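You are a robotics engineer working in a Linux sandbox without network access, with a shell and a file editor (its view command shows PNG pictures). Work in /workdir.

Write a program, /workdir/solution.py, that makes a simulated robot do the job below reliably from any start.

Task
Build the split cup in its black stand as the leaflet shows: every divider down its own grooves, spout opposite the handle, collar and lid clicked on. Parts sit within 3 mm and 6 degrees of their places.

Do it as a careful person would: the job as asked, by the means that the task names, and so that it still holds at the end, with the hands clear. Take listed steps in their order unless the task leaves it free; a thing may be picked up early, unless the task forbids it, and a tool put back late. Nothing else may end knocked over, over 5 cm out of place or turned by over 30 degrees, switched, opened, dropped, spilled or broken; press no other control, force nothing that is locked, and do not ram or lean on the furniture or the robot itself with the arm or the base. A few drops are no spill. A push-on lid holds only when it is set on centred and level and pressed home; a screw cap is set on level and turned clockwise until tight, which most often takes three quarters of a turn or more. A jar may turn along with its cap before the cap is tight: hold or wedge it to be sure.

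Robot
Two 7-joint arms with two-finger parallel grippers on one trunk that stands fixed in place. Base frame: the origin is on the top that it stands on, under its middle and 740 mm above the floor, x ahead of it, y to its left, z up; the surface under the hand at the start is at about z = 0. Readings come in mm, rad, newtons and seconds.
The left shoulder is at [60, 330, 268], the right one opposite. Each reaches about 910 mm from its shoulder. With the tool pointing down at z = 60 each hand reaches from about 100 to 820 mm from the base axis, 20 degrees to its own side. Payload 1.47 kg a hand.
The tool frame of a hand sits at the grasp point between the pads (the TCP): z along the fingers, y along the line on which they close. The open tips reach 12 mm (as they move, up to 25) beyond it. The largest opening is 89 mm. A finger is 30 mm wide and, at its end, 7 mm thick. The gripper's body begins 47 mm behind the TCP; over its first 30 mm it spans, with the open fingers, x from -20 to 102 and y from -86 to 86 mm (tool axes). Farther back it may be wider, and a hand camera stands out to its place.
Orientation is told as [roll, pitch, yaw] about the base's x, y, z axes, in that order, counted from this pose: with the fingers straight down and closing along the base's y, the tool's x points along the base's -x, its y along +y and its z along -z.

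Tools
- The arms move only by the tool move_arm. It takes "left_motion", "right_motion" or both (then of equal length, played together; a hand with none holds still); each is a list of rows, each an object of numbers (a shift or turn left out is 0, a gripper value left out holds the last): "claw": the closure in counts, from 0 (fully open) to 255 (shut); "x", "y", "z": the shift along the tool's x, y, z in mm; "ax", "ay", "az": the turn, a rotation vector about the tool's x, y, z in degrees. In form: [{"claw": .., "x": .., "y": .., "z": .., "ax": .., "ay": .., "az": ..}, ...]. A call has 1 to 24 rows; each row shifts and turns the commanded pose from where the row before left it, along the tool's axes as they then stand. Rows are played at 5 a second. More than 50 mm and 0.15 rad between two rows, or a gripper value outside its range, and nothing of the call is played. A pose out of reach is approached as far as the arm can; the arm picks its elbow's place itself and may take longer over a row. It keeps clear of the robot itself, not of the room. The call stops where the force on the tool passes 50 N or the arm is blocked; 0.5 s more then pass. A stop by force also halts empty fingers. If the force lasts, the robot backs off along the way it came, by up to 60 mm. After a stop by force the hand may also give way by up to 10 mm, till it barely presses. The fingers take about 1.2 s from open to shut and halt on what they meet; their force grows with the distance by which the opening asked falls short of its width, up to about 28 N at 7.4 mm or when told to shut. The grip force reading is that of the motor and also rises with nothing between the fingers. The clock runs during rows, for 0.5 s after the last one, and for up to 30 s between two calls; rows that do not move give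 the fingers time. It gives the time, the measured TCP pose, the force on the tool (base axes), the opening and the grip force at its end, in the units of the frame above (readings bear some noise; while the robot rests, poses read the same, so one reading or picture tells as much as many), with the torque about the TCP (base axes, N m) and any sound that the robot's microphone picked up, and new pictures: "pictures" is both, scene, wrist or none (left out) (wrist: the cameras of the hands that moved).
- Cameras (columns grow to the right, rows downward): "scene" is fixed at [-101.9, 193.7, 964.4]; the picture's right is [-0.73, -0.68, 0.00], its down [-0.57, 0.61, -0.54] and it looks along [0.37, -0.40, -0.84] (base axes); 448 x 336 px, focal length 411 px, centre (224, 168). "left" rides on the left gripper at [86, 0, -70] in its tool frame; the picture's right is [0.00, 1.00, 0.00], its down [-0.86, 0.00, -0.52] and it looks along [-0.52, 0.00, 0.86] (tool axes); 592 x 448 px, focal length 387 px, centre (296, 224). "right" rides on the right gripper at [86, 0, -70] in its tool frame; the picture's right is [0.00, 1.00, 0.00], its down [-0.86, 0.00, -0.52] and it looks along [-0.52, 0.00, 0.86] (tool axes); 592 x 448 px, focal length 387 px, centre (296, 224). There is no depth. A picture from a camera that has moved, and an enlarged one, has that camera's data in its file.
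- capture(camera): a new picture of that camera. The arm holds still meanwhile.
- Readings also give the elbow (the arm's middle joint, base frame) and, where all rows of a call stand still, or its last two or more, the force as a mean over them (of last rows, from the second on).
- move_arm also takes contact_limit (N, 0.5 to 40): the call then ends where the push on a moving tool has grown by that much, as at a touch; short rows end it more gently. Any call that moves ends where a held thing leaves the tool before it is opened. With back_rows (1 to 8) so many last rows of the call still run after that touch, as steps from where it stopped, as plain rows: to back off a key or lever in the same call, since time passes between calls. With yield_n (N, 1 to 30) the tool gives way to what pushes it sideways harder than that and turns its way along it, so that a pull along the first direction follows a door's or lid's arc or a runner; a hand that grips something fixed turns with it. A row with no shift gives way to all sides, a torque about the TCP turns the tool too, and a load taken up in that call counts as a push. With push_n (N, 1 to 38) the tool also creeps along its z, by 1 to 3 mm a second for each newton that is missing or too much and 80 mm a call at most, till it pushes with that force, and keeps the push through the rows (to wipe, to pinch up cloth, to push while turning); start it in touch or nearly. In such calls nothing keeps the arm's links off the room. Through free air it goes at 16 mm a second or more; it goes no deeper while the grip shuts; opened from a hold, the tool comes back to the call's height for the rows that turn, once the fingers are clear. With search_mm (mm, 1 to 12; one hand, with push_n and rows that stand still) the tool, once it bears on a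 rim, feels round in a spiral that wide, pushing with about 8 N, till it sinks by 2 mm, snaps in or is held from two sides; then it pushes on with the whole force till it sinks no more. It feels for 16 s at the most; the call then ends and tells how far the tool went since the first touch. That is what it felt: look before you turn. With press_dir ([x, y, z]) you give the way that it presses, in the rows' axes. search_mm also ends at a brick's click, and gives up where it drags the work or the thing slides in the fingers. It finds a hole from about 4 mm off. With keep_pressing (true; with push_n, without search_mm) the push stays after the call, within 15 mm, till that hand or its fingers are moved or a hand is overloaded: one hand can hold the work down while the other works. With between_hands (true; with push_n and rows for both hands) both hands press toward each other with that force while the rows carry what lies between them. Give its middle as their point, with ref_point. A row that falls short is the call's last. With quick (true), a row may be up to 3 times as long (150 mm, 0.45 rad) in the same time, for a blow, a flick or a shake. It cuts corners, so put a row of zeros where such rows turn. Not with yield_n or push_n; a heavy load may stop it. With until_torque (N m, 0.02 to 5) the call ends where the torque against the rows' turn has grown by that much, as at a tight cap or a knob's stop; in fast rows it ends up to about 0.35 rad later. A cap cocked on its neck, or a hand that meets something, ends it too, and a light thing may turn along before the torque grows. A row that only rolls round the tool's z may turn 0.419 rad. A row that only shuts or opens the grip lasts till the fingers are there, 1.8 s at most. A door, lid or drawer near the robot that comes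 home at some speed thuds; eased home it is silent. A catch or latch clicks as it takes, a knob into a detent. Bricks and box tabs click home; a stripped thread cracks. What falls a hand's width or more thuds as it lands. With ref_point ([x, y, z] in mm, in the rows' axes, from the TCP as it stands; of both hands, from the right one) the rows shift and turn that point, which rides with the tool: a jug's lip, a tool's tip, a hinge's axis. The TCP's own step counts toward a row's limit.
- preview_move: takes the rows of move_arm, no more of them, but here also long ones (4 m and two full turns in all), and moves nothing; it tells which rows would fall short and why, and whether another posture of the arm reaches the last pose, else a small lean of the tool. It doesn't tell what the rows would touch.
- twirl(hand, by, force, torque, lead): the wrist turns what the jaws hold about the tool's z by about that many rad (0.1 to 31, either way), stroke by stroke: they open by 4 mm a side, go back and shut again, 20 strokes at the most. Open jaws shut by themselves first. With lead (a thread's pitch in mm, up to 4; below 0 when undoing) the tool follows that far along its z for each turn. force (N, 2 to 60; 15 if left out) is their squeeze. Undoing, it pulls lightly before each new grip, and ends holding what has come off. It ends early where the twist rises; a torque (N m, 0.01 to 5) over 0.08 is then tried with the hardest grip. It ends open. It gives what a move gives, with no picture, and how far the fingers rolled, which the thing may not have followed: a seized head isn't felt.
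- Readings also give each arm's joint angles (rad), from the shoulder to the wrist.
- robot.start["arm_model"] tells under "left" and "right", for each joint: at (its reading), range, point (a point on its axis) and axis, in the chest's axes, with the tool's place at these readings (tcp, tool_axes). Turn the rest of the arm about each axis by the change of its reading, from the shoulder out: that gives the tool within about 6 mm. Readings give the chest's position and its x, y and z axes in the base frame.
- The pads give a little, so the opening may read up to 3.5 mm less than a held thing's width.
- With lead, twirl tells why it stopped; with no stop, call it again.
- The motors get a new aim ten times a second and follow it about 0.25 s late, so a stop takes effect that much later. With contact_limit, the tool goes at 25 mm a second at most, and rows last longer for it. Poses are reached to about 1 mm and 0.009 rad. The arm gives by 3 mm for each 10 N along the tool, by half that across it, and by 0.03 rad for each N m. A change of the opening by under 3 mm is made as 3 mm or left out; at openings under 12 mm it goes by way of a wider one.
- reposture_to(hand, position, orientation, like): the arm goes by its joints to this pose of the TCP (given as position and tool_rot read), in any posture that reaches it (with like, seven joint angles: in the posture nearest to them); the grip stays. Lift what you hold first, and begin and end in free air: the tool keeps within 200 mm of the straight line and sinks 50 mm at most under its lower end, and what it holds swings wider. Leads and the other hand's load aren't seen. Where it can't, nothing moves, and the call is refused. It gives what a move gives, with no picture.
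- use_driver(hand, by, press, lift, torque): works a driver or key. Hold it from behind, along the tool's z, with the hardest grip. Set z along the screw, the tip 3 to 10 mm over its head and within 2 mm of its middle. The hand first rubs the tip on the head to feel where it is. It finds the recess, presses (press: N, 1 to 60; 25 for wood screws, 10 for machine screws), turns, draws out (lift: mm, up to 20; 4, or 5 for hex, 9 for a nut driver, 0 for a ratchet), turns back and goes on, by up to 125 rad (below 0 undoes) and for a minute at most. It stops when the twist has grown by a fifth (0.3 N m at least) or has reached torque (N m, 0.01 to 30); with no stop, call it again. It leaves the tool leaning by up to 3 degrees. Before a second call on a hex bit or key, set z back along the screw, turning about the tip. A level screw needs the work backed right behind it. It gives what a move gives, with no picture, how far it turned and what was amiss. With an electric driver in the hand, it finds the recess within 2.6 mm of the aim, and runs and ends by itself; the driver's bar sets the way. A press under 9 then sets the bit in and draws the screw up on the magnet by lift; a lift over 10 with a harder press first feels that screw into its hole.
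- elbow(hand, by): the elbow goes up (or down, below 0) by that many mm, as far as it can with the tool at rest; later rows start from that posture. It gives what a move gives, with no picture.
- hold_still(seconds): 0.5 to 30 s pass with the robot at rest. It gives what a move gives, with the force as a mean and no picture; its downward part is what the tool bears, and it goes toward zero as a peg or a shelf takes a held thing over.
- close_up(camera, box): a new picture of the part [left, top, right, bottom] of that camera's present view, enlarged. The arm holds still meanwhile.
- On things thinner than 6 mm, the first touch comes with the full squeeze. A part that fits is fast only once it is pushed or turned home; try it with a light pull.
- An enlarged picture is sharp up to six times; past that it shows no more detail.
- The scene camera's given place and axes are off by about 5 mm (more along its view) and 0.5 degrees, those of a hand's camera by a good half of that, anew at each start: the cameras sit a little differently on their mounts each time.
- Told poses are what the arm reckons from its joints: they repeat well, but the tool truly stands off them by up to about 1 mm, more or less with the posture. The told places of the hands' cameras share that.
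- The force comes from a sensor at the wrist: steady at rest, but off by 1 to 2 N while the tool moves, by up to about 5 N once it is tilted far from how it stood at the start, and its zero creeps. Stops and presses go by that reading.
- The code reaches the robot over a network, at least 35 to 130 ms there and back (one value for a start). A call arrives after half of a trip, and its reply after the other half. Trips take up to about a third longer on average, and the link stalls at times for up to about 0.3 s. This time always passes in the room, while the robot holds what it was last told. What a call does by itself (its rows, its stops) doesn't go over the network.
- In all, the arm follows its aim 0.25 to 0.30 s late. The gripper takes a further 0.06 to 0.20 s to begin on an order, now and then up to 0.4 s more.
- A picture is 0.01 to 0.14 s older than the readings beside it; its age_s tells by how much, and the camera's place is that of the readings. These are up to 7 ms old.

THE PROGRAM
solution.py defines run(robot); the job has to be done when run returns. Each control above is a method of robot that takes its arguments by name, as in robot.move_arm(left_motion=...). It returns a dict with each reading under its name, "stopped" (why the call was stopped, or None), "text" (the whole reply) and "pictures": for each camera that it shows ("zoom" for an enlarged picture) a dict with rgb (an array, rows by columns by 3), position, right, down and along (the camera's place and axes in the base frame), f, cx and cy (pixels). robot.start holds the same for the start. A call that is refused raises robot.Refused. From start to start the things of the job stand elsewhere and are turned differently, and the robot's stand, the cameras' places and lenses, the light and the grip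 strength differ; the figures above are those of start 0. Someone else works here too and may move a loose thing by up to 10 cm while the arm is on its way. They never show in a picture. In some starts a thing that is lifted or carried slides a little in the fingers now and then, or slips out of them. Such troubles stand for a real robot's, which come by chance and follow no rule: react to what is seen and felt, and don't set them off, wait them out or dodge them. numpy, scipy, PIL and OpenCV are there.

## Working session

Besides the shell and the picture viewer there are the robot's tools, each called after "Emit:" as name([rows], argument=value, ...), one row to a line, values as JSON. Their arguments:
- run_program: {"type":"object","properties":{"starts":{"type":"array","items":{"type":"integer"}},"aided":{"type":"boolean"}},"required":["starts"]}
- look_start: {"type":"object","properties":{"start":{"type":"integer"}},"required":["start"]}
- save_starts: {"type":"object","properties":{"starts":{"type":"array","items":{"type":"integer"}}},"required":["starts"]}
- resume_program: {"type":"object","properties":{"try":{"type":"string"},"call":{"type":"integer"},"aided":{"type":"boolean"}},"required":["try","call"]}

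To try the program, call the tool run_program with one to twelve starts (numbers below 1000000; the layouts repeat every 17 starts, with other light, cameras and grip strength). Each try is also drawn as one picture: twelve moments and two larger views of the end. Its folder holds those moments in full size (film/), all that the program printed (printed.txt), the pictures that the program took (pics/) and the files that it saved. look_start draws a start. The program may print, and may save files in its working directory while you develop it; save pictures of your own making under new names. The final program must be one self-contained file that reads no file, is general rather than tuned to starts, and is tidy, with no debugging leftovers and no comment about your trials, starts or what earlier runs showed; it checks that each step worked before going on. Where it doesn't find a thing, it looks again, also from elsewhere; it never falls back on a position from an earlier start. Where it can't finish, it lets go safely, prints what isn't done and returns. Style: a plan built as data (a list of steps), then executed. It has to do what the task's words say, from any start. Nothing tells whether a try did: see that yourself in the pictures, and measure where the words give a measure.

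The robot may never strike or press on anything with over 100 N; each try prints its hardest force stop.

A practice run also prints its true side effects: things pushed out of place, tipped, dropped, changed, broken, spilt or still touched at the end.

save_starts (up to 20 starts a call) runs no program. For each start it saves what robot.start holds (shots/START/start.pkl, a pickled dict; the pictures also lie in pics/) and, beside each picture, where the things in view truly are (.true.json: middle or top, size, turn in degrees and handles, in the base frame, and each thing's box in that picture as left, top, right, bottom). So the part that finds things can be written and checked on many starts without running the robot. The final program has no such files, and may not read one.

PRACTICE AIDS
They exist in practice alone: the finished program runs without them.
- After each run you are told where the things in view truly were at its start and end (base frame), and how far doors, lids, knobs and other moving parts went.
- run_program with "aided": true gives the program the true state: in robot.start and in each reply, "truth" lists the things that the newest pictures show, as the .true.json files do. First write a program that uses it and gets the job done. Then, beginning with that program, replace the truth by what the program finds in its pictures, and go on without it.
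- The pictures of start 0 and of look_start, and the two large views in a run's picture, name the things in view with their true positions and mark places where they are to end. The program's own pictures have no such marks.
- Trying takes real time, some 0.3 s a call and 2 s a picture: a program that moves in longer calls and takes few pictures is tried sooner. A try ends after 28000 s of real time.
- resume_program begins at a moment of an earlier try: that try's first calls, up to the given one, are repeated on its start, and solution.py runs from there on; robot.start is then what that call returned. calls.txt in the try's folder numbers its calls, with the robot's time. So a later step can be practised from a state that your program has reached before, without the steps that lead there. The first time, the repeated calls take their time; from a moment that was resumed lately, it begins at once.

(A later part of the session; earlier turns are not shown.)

View /tmp/a.png

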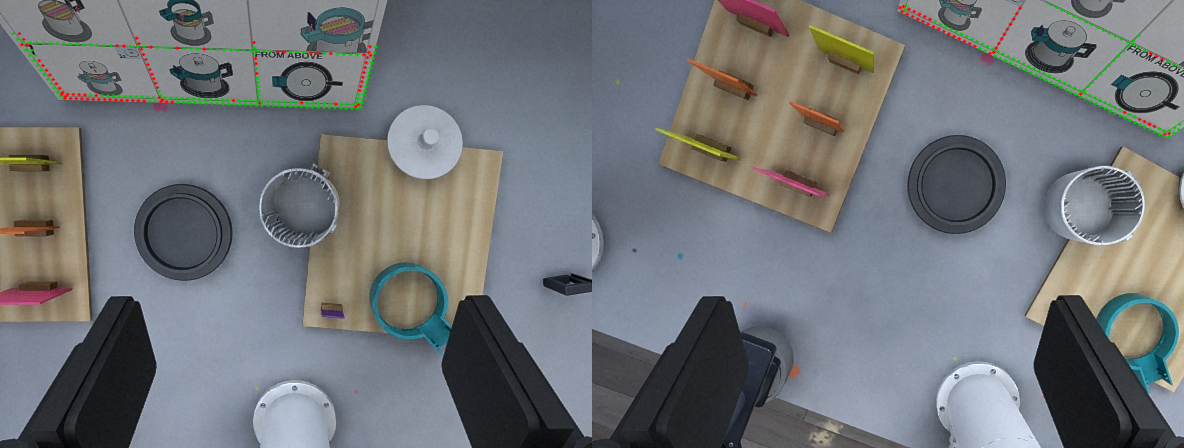

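```bash
cd /workdir && ls -la . src dev runs
```

```text
.:
total 44
drwxr-xr-x  8 agent agent 4096 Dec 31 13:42 .
drwxr-xr-x 22 root  root  4096 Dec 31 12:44 ..
drwxr-xr-x  2 agent agent 4096 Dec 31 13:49 dev
drwxr-xr-x  2 agent agent 4096 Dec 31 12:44 pics
drwxr-xr-x 10 agent agent 4096 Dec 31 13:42 runs
drwxr-xr-x 19 agent agent 4096 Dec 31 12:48 shots
-rw-r--r--  1 agent agent 7457 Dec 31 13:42 solution.py
drwxr-xr-x  2 agent agent 4096 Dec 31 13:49 src
drwxr-xr-x  3 agent agent 4096 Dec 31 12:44 start0

dev:
total 60
drwxr-xr-x 2 agent agent 4096 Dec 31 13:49 .
drwxr-xr-x 8 agent agent 4096 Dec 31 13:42 ..
-rw-r--r-- 1 agent agent 2704 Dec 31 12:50 base.py
-rw-r--r-- 1 agent agent  927 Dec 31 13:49 common.py
-rw-r--r-- 1 agent agent 1228 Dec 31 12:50 e1.py
-rw-r--r-- 1 agent agent 1956 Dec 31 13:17 e2.py
-rw-r--r-- 1 agent agent 2742 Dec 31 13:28 e3.py
-rw-r--r-- 1 agent agent 1209 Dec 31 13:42 e4.py
-rw-r--r-- 1 agent agent 3527 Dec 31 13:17 kin.py
-rw-r--r-- 1 agent agent  278 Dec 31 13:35 m15r.pkl
-rw-r--r-- 1 agent agent  278 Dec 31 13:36 m15r2.pkl
-rw-r--r-- 1 agent agent  682 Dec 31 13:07 mont.py
-rw-r--r-- 1 agent agent 6469 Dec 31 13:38 shapefit.py
-rw-r--r-- 1 agent agent  541 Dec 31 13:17 tab.py

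runs:
total 40
drwxr-xr-x 10 agent agent 4096 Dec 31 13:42 .
drwxr-xr-x  8 agent agent 4096 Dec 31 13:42 ..
drwxr-xr-x  3 agent agent 4096 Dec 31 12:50 002_start15
drwxr-xr-x  4 agent agent 4096 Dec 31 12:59 003_start15
drwxr-xr-x  4 agent agent 4096 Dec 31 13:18 004_start15
drwxr-xr-x  4 agent agent 4096 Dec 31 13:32 005_start15
drwxr-xr-x  4 agent agent 4096 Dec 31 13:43 006_start1
drwxr-xr-x  4 agent agent 4096 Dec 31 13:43 006_start15
drwxr-xr-x  4 agent agent 4096 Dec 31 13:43 006_start16
drwxr-xr-x  4 agent agent 4096 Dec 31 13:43 006_start2

src:
total 48
drwxr-xr-x 2 agent agent 4096 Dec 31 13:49 .
drwxr-xr-x 8 agent agent 4096 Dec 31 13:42 ..
-rw-r--r-- 1 agent agent 1894 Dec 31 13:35 a_geom.py
-rw-r--r-- 1 agent agent 5864 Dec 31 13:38 b_shape.py
-rw-r--r-- 1 agent agent 6013 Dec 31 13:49 c_parts.py
-rw-r--r-- 1 agent agent 7805 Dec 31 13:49 d_fit.py
-rw-r--r-- 1 agent agent 9250 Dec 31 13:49 e_find.py
```

```bash
cd /workdir && cat src/a_geom.py src/b_shape.py src/c_parts.py
```

```text
"""Builds the split cup in its stand with two arms, guided by the hand cameras and the wrist forces.

Lengths are in mm, angles in degrees unless a name says otherwise, poses are 4 x 4 matrices in the base frame.
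"""
import itertools
import math
from dataclasses import dataclass, field

import cv2
import numpy as np
from scipy.spatial.transform import Rotation

X, Y, Z = np.eye(3)


# ---------------------------------------------------------------- poses

def frame(rotation=np.eye(3), place=(0, 0, 0)):
    pose = np.eye(4)
    pose[:3, :3], pose[:3, 3] = rotation, place
    return pose


def shift(x=0.0, y=0.0, z=0.0):
    return frame(place=(x, y, z))


def turn(axis, degrees):
    return frame(cv2.Rodrigues(np.asarray(axis, float) * math.radians(degrees))[0])


def inverse(pose):
    return frame(pose[:3, :3].T, -pose[:3, :3].T @ pose[:3, 3])


def carry(pose, points):
    return np.asarray(points, float) @ pose[:3, :3].T + pose[:3, 3]


def offset(step):
    """The pose made of a shift and a rotation vector."""
    return frame(cv2.Rodrigues(np.radians(step[3:]))[0], step[:3])


def difference(start, end):
    """Shift and rotation vector that lead from start to end, in the axes of start."""
    step = inverse(start) @ end
    return np.r_[step[:3, 3], Rotation.from_matrix(step[:3, :3]).as_rotvec(degrees=True)]


def norm(vectors):
    return np.linalg.norm(vectors, axis=-1)


def unit(vectors):
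    vectors = np.asarray(vectors, float)
    return vectors / (norm(vectors)[..., None] + 1e-12)


def dot(a, b):
    return np.sum(a * b, axis=-1)


def heading(vector):
    return math.degrees(math.atan2(vector[1], vector[0]))


def angle_between(a, b):
    return math.degrees(math.acos(np.clip(unit(a) @ unit(b), -1, 1)))


def lean(a, b):
    """The shortest turn that takes direction a to direction b."""
    return turn(unit(np.cross(a, b)), angle_between(a, b))


# ---------------------------------------------------------------- shapes

class Shape:
    """A rigid thing as sampled edges, to be found in pictures, and as solids, which hide what lies behind."""

    def __init__(self, spacing=2.5):
        self.spacing = spacing
        self.edges = np.zeros((0, 13))      # place, direction, normals of both faces, rounding
        self.barrels = np.zeros((0, 2))     # radius and height of points on round walls
        self.blocks = np.zeros((0, 10, 4))   # convex solids as planes
        self.tubes = []

    def add_edges(self, places, *rest):
        columns = [places] + [np.broadcast_to(r, (len(places), np.shape(r)[-1])) for r in rest]
        self.edges = np.vstack([self.edges, np.hstack(columns)])

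    def shares(self, length):
        count = int(length / self.spacing + 1.013)
        return (np.arange(count)[:, None] + 0.5) / count

    def line(self, a, b, face, other, rounding):
        inward = (face + other) / (1 + face @ other) * rounding
        along = unit(b - a)
        a, b = a + along * rounding, b - along * rounding
        self.add_edges(a + self.shares(norm(b - a)) * (b - a) - inward, along, face, other, [rounding])

    def prism(self, axis, span, corners, rounding=0.0):
        """A convex outline, given in the two other axes in their order, drawn out along one axis."""
        way = np.eye(3)[axis]
        flat = np.insert(np.array(corners, float), axis, 0, axis=1)
        following = np.roll(flat, -1, axis=0)
        sides = unit(np.cross(following - flat, way))
        sides *= np.sign(dot(sides, flat - flat.mean(axis=0)))[:, None]
        low, high = sorted(span)
        for a, b, side, before in zip(flat, following, sides, np.roll(sides, 1, axis=0)):
            self.line(a + way * low, b + way * low, side, -way, rounding)
            self.line(a + way * high, b + way * high, side, way, rounding)
            self.line(a + way * low, a + way * high, side, before, rounding)
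        planes = np.vstack([np.c_[sides, dot(sides, flat)], np.r_[way, high], np.r_[-way, -low]])
        planes[:, 3] -= 0.3 * rounding
        self.blocks = np.vstack([self.blocks, np.resize(planes, (1, 10, 4))])
        return self

    def box(self, xs, ys, zs, rounding=0.0):
        return self.prism(2, zs, [(xs[0], ys[0]), (xs[1], ys[0]), (xs[1], ys[1]), (xs[0], ys[1])], rounding)

    def lathe(self, profile, reach=180.0):
        """Circles at the convex corners of a (radius, height) path that has the material on its left."""
        profile = np.array(profile, float)
        faces = unit(np.diff(profile, axis=0))[:, ::-1] * [1, -1]
        for (radius, height), face, other in zip(profile[1:], faces, faces[1:]):
            if face[0] * other[1] < face[1] * other[0]:
                continue
            angles = np.radians(reach) * (2 * self.shares(2 * math.radians(reach) * radius) - 1)
            out = np.cos(angles) * X + np.sin(angles) * Y
            self.add_edges(out * radius + Z * height, np.cross(Z, out),
                           out * face[0] + Z * face[1], out * other[0] + Z * other[1], [0.0])
        return self

    def tube(self, inner, outer, low, high):
        self.tubes.append((inner, outer, low, high))
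        heights = low + self.shares(high - low) * (high - low)
        self.barrels = np.vstack([self.barrels, np.c_[np.full(len(heights), outer), heights]])
        return self

    def outline(self, eye):
        """Points, directions and outward normals of the edges that face the eye, and which are contours."""
        place, along, face, other = np.split(self.edges[:, :12], 4, axis=1)
        rounding = self.edges[:, 12]
        sight = unit(eye - place)
        first, second = dot(face, sight), dot(other, sight)
        contour = first * second < 0
        crease = (np.minimum(first, second) > 0.12) & (rounding < 0.8)
        outward = unit(face + other)
        across = unit(np.cross(along, sight))
        outward[contour] = (across * np.sign(dot(across, outward))[:, None])[contour]
        found = [np.c_[place + outward * rounding[:, None], along, outward, contour][contour | crease]]
        radius, height = self.barrels[self.barrels[:, 0] < 0.95 * norm(eye[:2])].T
        for side in (-1, 1):
            angles = math.atan2(eye[1], eye[0]) + side * np.arccos(radius / norm(eye[:2]))
            out = np.c_[np.cos(angles), np.sin(angles), 0 * angles]
            found.append(np.c_[out[:, :2] * radius[:, None], height, 0 * out + Z, out, np.ones(len(out))])
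        found = np.vstack(found)
        return found[:, :3], found[:, 3:6], found[:, 6:9], found[:, 9] > 0

    def hides(self, points, eye):
        """Which of the points have this shape between them and the eye."""
        rays = eye - points
        hidden = np.zeros(len(points), bool)
        with np.errstate(divide='ignore', invalid='ignore'):
            for planes in self.blocks:
                rate = planes[:, :3] @ rays.T + 1e-12
                meet = (planes[:, 3:] - planes[:, :3] @ points.T) / rate
                enter = np.where(rate < 0, meet, 0).max(axis=0, initial=0)
                hidden |= enter < np.where(rate > 0, meet, 1).min(axis=0, initial=1)
            a, b = dot(rays[:, :2], rays[:, :2]) + 1e-12, dot(points[:, :2], rays[:, :2])
            c = dot(points[:, :2], points[:, :2])
            for inner, outer, low, high in self.tubes:
                levels = (np.array([[low], [high]]) - points[:, 2]) / (rays[:, 2] + 1e-12)
                wide, narrow = (np.sqrt(b * b - a * (c - r * r)) for r in (outer, inner))
                enter = np.maximum(np.maximum(levels.min(axis=0), (-b - wide) / a), 0)
                leave = np.minimum(np.minimum(levels.max(axis=0), (-b + wide) / a), 1)
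                hidden |= (enter < leave) & ~((enter >= (-b - narrow) / a) & (leave <= (-b + narrow) / a))
        return hidden


# ---------------------------------------------------------------- the parts
# A part's origin is under its middle and its axes are those of the built cup: x points to the handle.

SIDES = (-1, 1)
GROOVE_PITCH = 12.5
RIB_TIPS = (39.75, 35.7, 26.7)


def stand_shape():
    profile = [(70, 0), (70, 10), (68, 12), (56, 12), (56, 22), (51.75, 22), (51.75, 8)]
    return Shape(4).lathe(profile).tube(0, 70, 2, 10).tube(51.75, 56, 12, 22)


def cup_shape(ribs=True):
    shape = Shape(2.5 if ribs else 4)
    shape.lathe([(49, 0), (49, 79), (48, 80), (46, 80), (46, 0)]).tube(46, 49, 0, 79).tube(0, 49, 0, 4)
    for (k, tip), side, end, face in itertools.product(enumerate(RIB_TIPS), SIDES, SIDES, SIDES):
        groove = side * (k + 0.5) * GROOVE_PITCH
        wall = math.sqrt(46.3 ** 2 - (abs(groove + 3 * face) - 1.25) ** 2)
        if ribs:
            section = [(1.75, 4), (4.25, 4), (4.25, 79), (3.35, 79), (1.75, 75)]
            shape.prism(0, (end * tip, end * wall), [(groove + face * y, z) for y, z in section])
        else:
            corner = np.array([end * tip, groove + 4.25 * face, 79])
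            shape.line(corner, corner + X * end * (wall - tip), Z, Y * face, 0)
            shape.line(corner, corner - Z * 75, -X * end, Y * face, 0)
    shape.box((47, 50.1), (-10.5, 10.5), (15, 64))
    for side in SIDES:
        shape.box((50.1, 57.1), (side * 7.5, side * 10.5), (15, 64), 0.4)
        shape.box((54.1, 57.1), (side * 3.5, side * 7.5), (15, 64), 0.4)
    return shape.prism(1, (-52, -47.5), [(-7.5, 60), (7.5, 60), (7.5, 74.2), (4.1, 78.7), (-4.1, 78.7), (-7.5, 74.2)])


def divider_shape(half):
    corners = [(2 - half, 0), (half - 2, 0), (half, 3), (half, 75), (-half, 75), (-half, 3)]
    return Shape(2).prism(1, (-1.55, 1.55), corners)


def handle_shape():
    shape = Shape(2).box((-23, -20.15), (-7, 7), (0, 50), 0.4).box((-20.15, -14), (-3, 3), (0, 50), 0.4)
    for xs, zs in (((-15.6, 23.15), (0, 7)), ((-15.6, 23.15), (41, 50)), ((13.1, 23.15), (0, 50))):
        shape.box(xs, (-7, 7), zs, 3.2)
    return shape


def collar_shape():
    shape = Shape().lathe([(50, 0), (52.35, 0), (52.35, 1)]).lathe([(47, 10), (45, 10), (45, 7)])
    shape.lathe([(52.35, 0), (52.35, 27.9), (51.4, 29), (47, 29), (47, 0)], reach=158)
    shape.tube(47, 52.35, 0, 27.9).tube(45, 52.35, 7, 10).box((-88, -49), (-19, 19), (7, 9.5), 0.4)
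    for side in SIDES:
        shape.box((-88, -47), (side * 16.05, side * 18.95), (9.5, 28.95), 0.4)
        for xs in ((-77.6, -75.1), (-71.1, -68.6)):
            shape.box(xs, (side * 12.5, side * 16.5), (9, 27), 0.4)
    return shape


def comb_shape():
    shape = Shape(1.5).box((-1.5, 1.5), (-15.4, 15.4), (11, 34), 0.4)
    for y in np.linspace(-15.4, 12.2, 6):
        shape.box((-1.5, 1.5), (y, y + 3.2), (0, 12), 0.4)
    return shape


def lid_shape():
    shape = Shape(3).lathe([(0, 0), (45.7, 0), (46.7, 1.5), (46.7, 6), (52.4, 6), (52.4, 9.4), (0, 9.4)])
    shape.lathe([(8, 22.5), (10.8, 22.5), (10.8, 31.9), (0, 31.9)])
    return shape.tube(0, 46.7, 1.5, 6).tube(0, 52.4, 6, 9.4).tube(0, 10.8, 22.5, 31.9)


def leaflet_shape():
    """The lowest row of panels; the origin is under the middle of the sheet's foot, x points to its back."""
    shape = Shape(8)
    up, front = LEAFLET_SLOPE, np.cross(LEAFLET_SLOPE, Y)
    for y in (-210, -203, -68, 68, 203, 210):
        shape.line(Y * y, Y * y + up * 110, front, -front + 0.1 * Y, 0)
    for height in (0, 8, 94):
        shape.line(up * height - Y * 210, up * height + Y * 210, front, -front + 0.1 * up, 0)
    return shape


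def tip_reach(opening):
    """How far the fingertips stand beyond the TCP; they swing on 55 mm links."""
    return math.sqrt(55 ** 2 - (opening / 2 - 9) ** 2) - 30.5


def finger_shape(opening):
    shape = Shape(1.5)
    layers = ((0.15, 1.3, 14.7, -0.2, 2.7), (1.3, 6.15, 17.3, -0.8, 3.3), (6.15, 13.3, 9, -8, 5.5))
    for side, (inner, outer, half, end, corner) in itertools.product(SIDES, layers):
        end += tip_reach(opening)
        rim = [(half, end - 48), (half, end - 0.83 * corner),
               (half - 0.29 * corner, end - 0.29 * corner), (half - 0.83 * corner, end)]
        shape.prism(1, side * (opening / 2 + np.array([inner, outer])), rim + [(-x, z) for x, z in rim[::-1]])
    shape.edges = shape.edges[shape.edges[:, 2] > tip_reach(opening) - 38]
    return shape


LEAFLET_SLOPE = unit([0.5, 0, 0.866])


@dataclass(eq=False)
class Kind:
    """What the program knows about one sort of part."""
    name: str
    colour: str
    shape: Shape
    rests: list                                     # the turns in which it usually lies
    period: float                                   # it looks the same after this turn about z; 0 if round
    lookalikes: list = field(default_factory=list)  # poses in which it looks nearly the same
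    count: int = 1
    sketch: Shape = None                            # a lighter shape for searching

    def __post_init__(self):
        self.sketch = self.sketch or self.shape
        points = self.shape.edges[:, :3]
        self.middle = (points.min(axis=0) + points.max(axis=0)) / 2
        self.radius = norm(points - self.middle).max()


UPRIGHT = [np.eye(4)]
HALF_TURN = turn(Z, 180)
STAND = Kind('stand', 'black', stand_shape(), UPRIGHT, 0)
CUP = Kind('cup', 'white', cup_shape(), UPRIGHT, 360, [HALF_TURN], sketch=cup_shape(ribs=False))
PINK, YELLOW, ORANGE = DIVIDERS = [
    Kind(f'{colour} divider', colour, divider_shape(half), UPRIGHT + [turn(X, 90)], 180, count=2)
    for colour, half in (('pink', 44.55), ('yellow', 40.55), ('orange', 31.55))]
HANDLE = Kind('handle', 'black', handle_shape(), UPRIGHT + [turn(X, 90)], 360, [shift(z=50) @ turn(X, 180)])
COLLAR = Kind('collar', 'teal', collar_shape(), UPRIGHT, 360)
COMB = Kind('comb', 'purple', comb_shape(), UPRIGHT + [turn(Y, 90)], 180)
LID = Kind('lid', 'white', lid_shape(), UPRIGHT, 0)
LEAFLET = Kind('leaflet', 'white', leaflet_shape(), UPRIGHT, 360)
KINDS = [STAND, CUP, *DIVIDERS, COLLAR, LID, COMB, HANDLE]
```

```bash
cd /workdir && cat src/d_fit.py src/e_find.py
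```

```text
# ---------------------------------------------------------------- fitting shapes to pictures

FIXED = (0.01, 0.01, 0.01, 0.002, 0.002, 0.002)


@dataclass(eq=False)
class Body:
    """A shape at a pose. Slack tells how far a fit may move it, along and about its own axes."""
    shape: Shape
    pose: np.ndarray
    slack: tuple = (5, 5, 5, 5, 5, 5)
    score: float = 0.0
    evidence: float = 0.0
    scores: list = field(default_factory=list)


def told_pose(picture):
    axes = np.array([picture['right'], picture['down'], picture['along']], float).T
    return frame(Rotation.from_matrix(axes).as_matrix(), picture['position'])


class View:
    """A picture with its camera; blockers are the bodies that may stand in the way."""

    def __init__(self, picture, pose, blockers=(), slack=FIXED):
        self.pose = pose
        self.focal = float(picture['f'])
        self.centre = np.array([picture['cx'], picture['cy']], float) - 0.5
        self.rgb = np.asarray(picture['rgb'], np.float32)
        self.size = np.array(self.rgb.shape[1::-1])
        self.blockers, self.slack = list(blockers), slack

    @property
    def eye(self):
        return self.pose[:3, 3]

    def project(self, points):
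        local = carry(inverse(self.pose), points)
        return local[..., :2] / np.maximum(local[..., 2:], 1) * self.focal + self.centre

    def shows(self, points, margin=3):
        pixels = self.project(points)
        return np.all((pixels > margin) & (pixels < self.size - 1 - margin), axis=-1)

    def on_level(self, pixels, height):
        """Where the lines of sight through the pixels meet a level plane."""
        flat = (np.asarray(pixels, float) - self.centre) / self.focal
        rays = flat @ self.pose[:3, :2].T + self.pose[:3, 2]
        return self.eye + rays * ((height - self.eye[2]) / np.minimum(rays[..., 2:], -1e-3))

    def hidden(self, points, bodies=()):
        hidden = np.zeros(len(points), bool)
        for body in (*bodies, *self.blockers):
            back = inverse(body.pose)
            hidden[~hidden] = body.shape.hides(carry(back, points[~hidden]), carry(back, self.eye))
        return hidden


def sample(image, pixels):
    grid = np.asarray(pixels, np.float32).reshape(-1, 2)
    padded = np.resize(grid, (len(grid) // 1024 + 1, 1024, 2))
    values = cv2.remap(image, padded, None, cv2.INTER_LINEAR, borderMode=cv2.BORDER_REPLICATE)
    return values.reshape(-1, *image.shape[2:])[:len(grid)].reshape(*np.shape(pixels)[:-1], *image.shape[2:])


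class Trace:
    """The picture's edges that lie within some reach of a body's visible edges."""
    STEPS = 14

    def __init__(self, body, view, bodies, reach):
        self.body, self.view = body, view
        points, along, outward, contour = body.shape.outline(carry(inverse(body.pose), view.eye))
        lifted = carry(body.pose, points + 0.2 * outward)
        seen = view.shows(lifted)
        seen[seen] = ~view.hidden(lifted[seen], bodies)
        self.points, self.weight = points[seen], np.where(contour, 1, 0.4)[seen]
        if not seen.any():
            return
        world = carry(body.pose, self.points)
        self.pixels = view.project(world)
        along = along[seen] @ body.pose[:3, :3].T
        self.weight *= norm(np.cross(along, unit(world - view.eye)))
        self.inside = view.project(carry(body.pose, self.points - 0.9 * outward[seen]))
        tangent = unit(view.project(world + 0.1 * along) - self.pixels)
        self.normal = tangent[:, ::-1] * [1, -1]
        self.scale = view.focal / np.median((world - view.eye) @ view.pose[:3, 2])
        step = max(0.5, reach * self.scale / (self.STEPS - 2))
        blur = max(0.6, 0.6 * step)
        across = np.arange(-self.STEPS, self.STEPS + 1) * step
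        beside = np.linspace(-1, 1, 5) * max(1.5, 0.3 * body.shape.spacing * self.scale)
        grid = (self.pixels[:, None, None] + self.normal[:, None, None] * across[:, None, None]
                + tangent[:, None, None] * beside[:, None])
        patch = sample(cv2.GaussianBlur(view.rgb, (0, 0), blur), grid)
        slopes = (patch[:, 2:] - patch[:, :-2]) * (blur + 0.6) / step
        slope = np.maximum(norm(slopes.mean(axis=2)) - 0.7 * norm(slopes.std(axis=2)), 0)
        before, middle, after = slope[:, :-2], slope[:, 1:-1], slope[:, 2:]
        peak = np.where((middle > before) & (middle >= after) & (middle > 6), middle, 0)
        exact = across[2:-2] + step * 0.5 * (after - before) / np.maximum(2 * middle - before - after, 1e-6)
        best = np.argsort(-peak, axis=1)[:, :4]
        self.offsets = np.take_along_axis(np.where(peak > 0, exact, 0), best, axis=1)
        strength = np.take_along_axis(peak, best, axis=1)
        self.strength = strength / (strength + 15) * np.sqrt(strength / (strength[:, :1] + 1e-6))

    def match(self, tolerance):
        """For each point, the way in pixels to the likeliest edge and the trust in it."""
        moved = dot(self.view.project(carry(self.body.pose, self.points)) - self.pixels, self.normal)
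        gaps = self.offsets - moved[:, None]
        trust = self.strength * np.exp(-0.5 * (gaps / max(tolerance * self.scale, 0.7)) ** 2)
        best = np.arange(len(gaps)), trust.argmax(axis=1)
        return gaps[best], trust[best]

    def score(self):
        """The share of the visible edges that the picture confirms."""
        if len(self.points) < 6:
            return 0.0
        gaps, trust = self.match(0.3)
        confirmed = (trust > 0.05) & (np.abs(gaps) < max(0.35 * self.scale, 0.9))
        return float(np.average(confirmed, weights=self.weight))

    def rates(self):
        """How the points move across their edges as the body, and as the camera, is shifted and turned."""
        to_camera = inverse(self.view.pose) @ self.body.pose
        local = carry(to_camera, self.points)
        rate = np.c_[self.normal, -dot(self.normal, local[:, :2]) / local[:, 2]] * self.view.focal / local[:, 2:]
        own = rate @ to_camera[:3, :3]
        return np.c_[own, np.radians(np.cross(self.points, own))], -np.c_[rate, np.radians(np.cross(local, rate))]


def fit(bodies, views, reaches=(4, 2, 1, 0.6)):
    """Moves the bodies and the cameras, each within its slack, until their edges lie on those in the pictures."""
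    things = [*bodies, *views]
    priors = [thing.pose for thing in things]
    stiffness = np.concatenate([thing.slack for thing in things]) ** -2.0
    for reach in reaches:
        traces = [Trace(body, view, bodies, reach) for body in bodies for view in views]
        for tolerance in reach * np.array([0.6, 0.5, 0.4, 0.3, 0.3]):
            matrix = np.diag(stiffness)
            pull = stiffness * np.concatenate([difference(t.pose, p) for t, p in zip(things, priors)])
            for trace in (t for t in traces if len(t.points)):
                gaps, trust = trace.match(tolerance)
                noise = math.hypot(1.0, (0.2 + 0.4 * reach) * trace.scale)
                weight = trust * trace.weight / noise ** 2
                rates = np.hstack(trace.rates())
                slots = np.concatenate([6 * things.index(t) + np.arange(6) for t in (trace.body, trace.view)])
                matrix[np.ix_(slots, slots)] += rates.T @ (rates * weight[:, None])
                pull[slots] += rates.T @ (weight * gaps)
            for thing, step in zip(things, np.linalg.solve(matrix, pull).reshape(-1, 6)):
                thing.pose = thing.pose @ offset(step)
    for body in bodies:
        own = [trace for trace in traces if trace.body is body]
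        body.scores = [trace.score() for trace in own]
        lengths = [trace.weight.sum() * body.shape.spacing + 1e-6 for trace in own]
        body.score = float(np.average(body.scores, weights=lengths))
        body.evidence = (body.score - 0.55) * sum(lengths)
    return traces


# ---------------------------------------------------------------- finding things in a picture

HUES = {'pink': (335, 24, 0.33), 'orange': (18, 13, 0.5), 'yellow': (63, 17, 0.45),
        'teal': (184, 20, 0.42), 'purple': (272, 26, 0.33)}


def colour_mask(rgb, colour):
    hue, saturation, value = cv2.split(cv2.cvtColor(cv2.GaussianBlur(rgb, (0, 0), 0.7), cv2.COLOR_RGB2HSV))
    usual = np.percentile(value, 65)
    if colour == 'black':
        return (value < 0.68 * usual) & (saturation * value < 0.2 * usual)
    if colour == 'white':
        return (value > 0.45 * usual) & (saturation < 0.3)
    middle, spread, least = HUES[colour]
    return (np.abs((hue - middle + 180) % 360 - 180) < spread) & (saturation > least) & (saturation * value > 18)


def on_table(place):
    return 20 < place[0] < 720 and abs(place[1]) < 900


class Matcher:
    """Slides outlines over a reduced picture and rates how well edges of the same direction lie under them."""
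    BINS, BORDER = 12, 64

    def __init__(self, view, colour, factor=1.0):
        self.view, self.factor = view, factor
        rgb = cv2.resize(view.rgb, None, fx=factor, fy=factor, interpolation=cv2.INTER_AREA)
        self.mask = colour_mask(rgb, colour).astype(np.uint8)
        smooth = cv2.GaussianBlur(rgb, (0, 0), 0.7)
        du, dv = (cv2.Sobel(smooth, cv2.CV_32F, k, 1 - k) / 8 for k in (1, 0))
        uu, uv, vv = dot(du, du), dot(du, dv), dot(dv, dv)
        strength = np.sqrt(uu + vv) + 1e-3
        strength = strength ** 2 / (strength ** 2 + 16) * cv2.dilate(self.mask, np.ones((5, 5), np.uint8))
        maps = []
        for angle in np.arange(self.BINS) * math.pi / self.BINS:
            c, s = math.cos(angle), math.sin(angle)
            response = strength * ((c * c * uu + 2 * c * s * uv + s * s * vv) / (uu + vv + 1e-3)) ** 4
            maps.append(np.pad(cv2.GaussianBlur(response, (0, 0), 0.7), self.BORDER, constant_values=0.2))
        self.maps = np.array(maps, np.float32)

    def slide(self, shape, pose, middle, reach):
        """The best rating within reach mm of a pose, and the pose moved level to where it is got."""
        view = self.view
        eye = carry(inverse(pose), view.eye)
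        points, along, outward, contour = shape.outline(eye)
        seen = np.flatnonzero(~shape.hides(points + 0.2 * outward, eye))
        weight = (np.where(contour, 1, 0.3) * norm(np.cross(along, unit(points - eye))))[seen]
        length = weight.sum()
        seen = seen[np.searchsorted(np.cumsum(weight), (np.arange(120) + 0.5) * length / 120)]
        pixels = view.project(carry(pose, points[seen]))
        tangent = view.project(carry(pose, points[seen] + 0.1 * along[seen])) - pixels
        bins = np.rint(np.arctan2(tangent[:, 0], -tangent[:, 1]) * self.BINS / math.pi).astype(int) % self.BINS
        centre = carry(pose, middle)
        half = min(int(reach * self.factor * view.focal / ((centre - view.eye) @ view.pose[:3, 2])) + 1, 31)
        windows = np.lib.stride_tricks.sliding_window_view(self.maps, (2 * half + 1,) * 2, axis=(1, 2))
        corners = np.rint((pixels + 0.5) * self.factor - 0.5).astype(int) + self.BORDER - half
        corners = np.clip(corners, 0, np.array(windows.shape[2:0:-1]) - 1)
        ratings = windows[bins, corners[:, 1], corners[:, 0]].mean(axis=0)
        row, column = np.unravel_index(ratings.argmax(), ratings.shape)
        found = view.on_level(view.project(centre) + np.array([column - half, row - half]) / self.factor, centre[2])
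        return ratings.max(), length * shape.spacing, shift(*(found - centre)) @ pose

    def blobs(self, height, smallest, largest):
        """Places of the patches of this colour whose area in square mm lies between the bounds."""
        joined = cv2.morphologyEx(self.mask, cv2.MORPH_CLOSE, np.ones((3, 3), np.uint8))
        _, _, stats, centres = cv2.connectedComponentsWithStats(joined)
        places = self.view.on_level((centres[1:] + 0.5) / self.factor - 0.5, height)
        areas = stats[1:, 4] * ((places - self.view.eye) @ self.view.pose[:3, 2] / self.view.focal / self.factor) ** 2
        return [places[k] for k in np.argsort(-areas) if smallest < areas[k] < largest and on_table(places[k])]


def resting_poses(kind, rests, step, tipped):
    """Poses in which a part may lie with its middle over the origin: level, or tipped by a board's edge."""
    tips = [np.eye(4)] + [turn(turn(Z, way)[:3, 0], 8) for way in range(0, 360, 60) if tipped]
    poses = []
    for rest, tip in itertools.product(rests, tips):
        period = kind.period if abs(rest[2, 2]) > 0.999 else 360
        for yaw in np.arange(0, max(period, 1), step):
            pose = tip @ turn(Z, yaw) @ rest @ shift(*-kind.middle)
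            lowest = np.min(carry(pose, kind.sketch.edges[:, :3])[:, 2] - kind.sketch.edges[:, 12])
            poses.append(shift(z=4.5 - min(lowest, pose[2, 3])) @ pose)
    return poses


def rate_poses(matcher, kind, poses, place, reach):
    """Poses about a place as (rating, pose), the likeliest first."""
    pixel = matcher.view.project(place)
    rated = []
    for pose in poses:
        x, y, _ = matcher.view.on_level(pixel, carry(pose, kind.middle)[2])
        rated.append(matcher.slide(kind.sketch, shift(x, y) @ pose, kind.middle, reach))
    rated.sort(key=lambda item: (0.3 - item[0]) * item[1] ** 0.25)
    return [(rating, pose) for rating, _, pose in rated]


def sightings(view, kind, rests):
    """Places in a wide picture at which a part of this kind may lie, the likeliest first."""
    matcher = Matcher(view, kind.colour)
    if kind in (STAND, CUP, LID):
        pixels = np.stack(np.meshgrid(*(np.arange(25, size, 54) for size in view.size)), axis=-1).reshape(-1, 2)
        seeds, reach = [p for p in view.on_level(pixels, kind.middle[2]) if on_table(p)], 45
        poses = resting_poses(kind, rests, 45, False)
    else:
        seeds = matcher.blobs(kind.middle[2], 0.04 * kind.radius ** 2, 4 * kind.radius ** 2)[:12]
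        poses, reach = resting_poses(kind, rests, 8, False), 0.5 * kind.radius
    seeds = [seed for seed in seeds if not view.hidden(seed[None])[0]]
    best = sorted((rate_poses(matcher, kind, poses, seed, reach)[0] for seed in seeds), key=lambda item: -item[0])
    found = []
    for rating, pose in best:
        place = carry(pose, kind.middle)
        if all(norm(place - other) > 30 for _, other in found):
            found.append((rating, place))
    return found


def colour_share(kind, trace):
    if len(trace.points) < 6:
        return 0.0
    mask = colour_mask(trace.view.rgb, kind.colour).astype(np.float32)
    return float(np.average(sample(mask, trace.inside), weights=trace.weight))


def refine(kind, pose, views, slack=(6, 6, 6, 6, 6, 8), reaches=(4, 2.5, 1.5, 0.8, 0.6)):
    """Fits a part from a guess; a wrong colour lowers the score."""
    body = Body(kind.shape, pose, slack)
    traces = fit([body], views, reaches)
    doubt = min(1.0, max(colour_share(kind, trace) for trace in traces) / 0.6)
    body.score, body.evidence = body.score * doubt, body.evidence * doubt
    return body


def recognise(view, kind, place, rests):
    """The best fit of a part about a place in an enlarged picture."""
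    factor = min(1.0, norm(place - view.eye) / view.focal / (0.5 + 0.01 * kind.radius))
    poses = resting_poses(kind, rests, 6, kind in (CUP, COLLAR, LID))
    starts = []
    for _, pose in rate_poses(Matcher(view, kind.colour, factor), kind, poses, place, 20):
        if len(starts) < 4 and all(norm(difference(pose, other)) > 10 for other in starts):
            starts.append(pose)
    best = max((refine(kind, pose, [view]) for pose in starts), key=lambda body: body.evidence)
    return settle_lookalikes(kind, best, [view])


def settle_lookalikes(kind, body, views):
    others = [refine(kind, body.pose @ other, views, reaches=(1, 0.6)) for other in kind.lookalikes]
    return max([body, *others], key=lambda fitted: fitted.score)


def find_leaflet(views):
    """The leaflet's pose, or None; it faces the robot."""
    best_rating, best = 0.36, None
    for view in views:
        matcher = Matcher(view, 'white')
        for x, y, yaw in itertools.product(range(440, 660, 50), range(-600, 601, 50), range(-12, 13, 2)):
            if view.shows([x, y, 0], -100):
                rating, _, pose = matcher.slide(LEAFLET.shape, shift(x, y) @ turn(Z, yaw), 0 * Z, 26)
                if rating > best_rating:
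                    best_rating, best = rating, pose
    return best


def camera_mount(pictures, guess, opening):
    """Where a hand's camera sits in the tool frame, told by the open fingers in its pictures."""
    fingers = finger_shape(opening)
    brightest = dict(pictures[0], rgb=np.mean([picture['rgb'] for picture in pictures], axis=0))
    view = View(brightest, guess)
    starts = [Body(fingers, guess @ shift(x, y) @ inverse(guess), (4, 4, 4, 0.2, 0.2, 0.2))
              for x, y in itertools.product((-5, 0, 5), repeat=2)]
    for body in starts:
        fit([body], [view], (4, 3, 2, 1, 0.6))
    best = max(starts, key=lambda body: body.score)
    best.slack = (4, 4, 4, 0.3, 0.3, 0.3)
    fit([best], [View(picture, guess) for picture in pictures], (0.8, 0.5))
    return inverse(best.pose) @ guess, best.score
```

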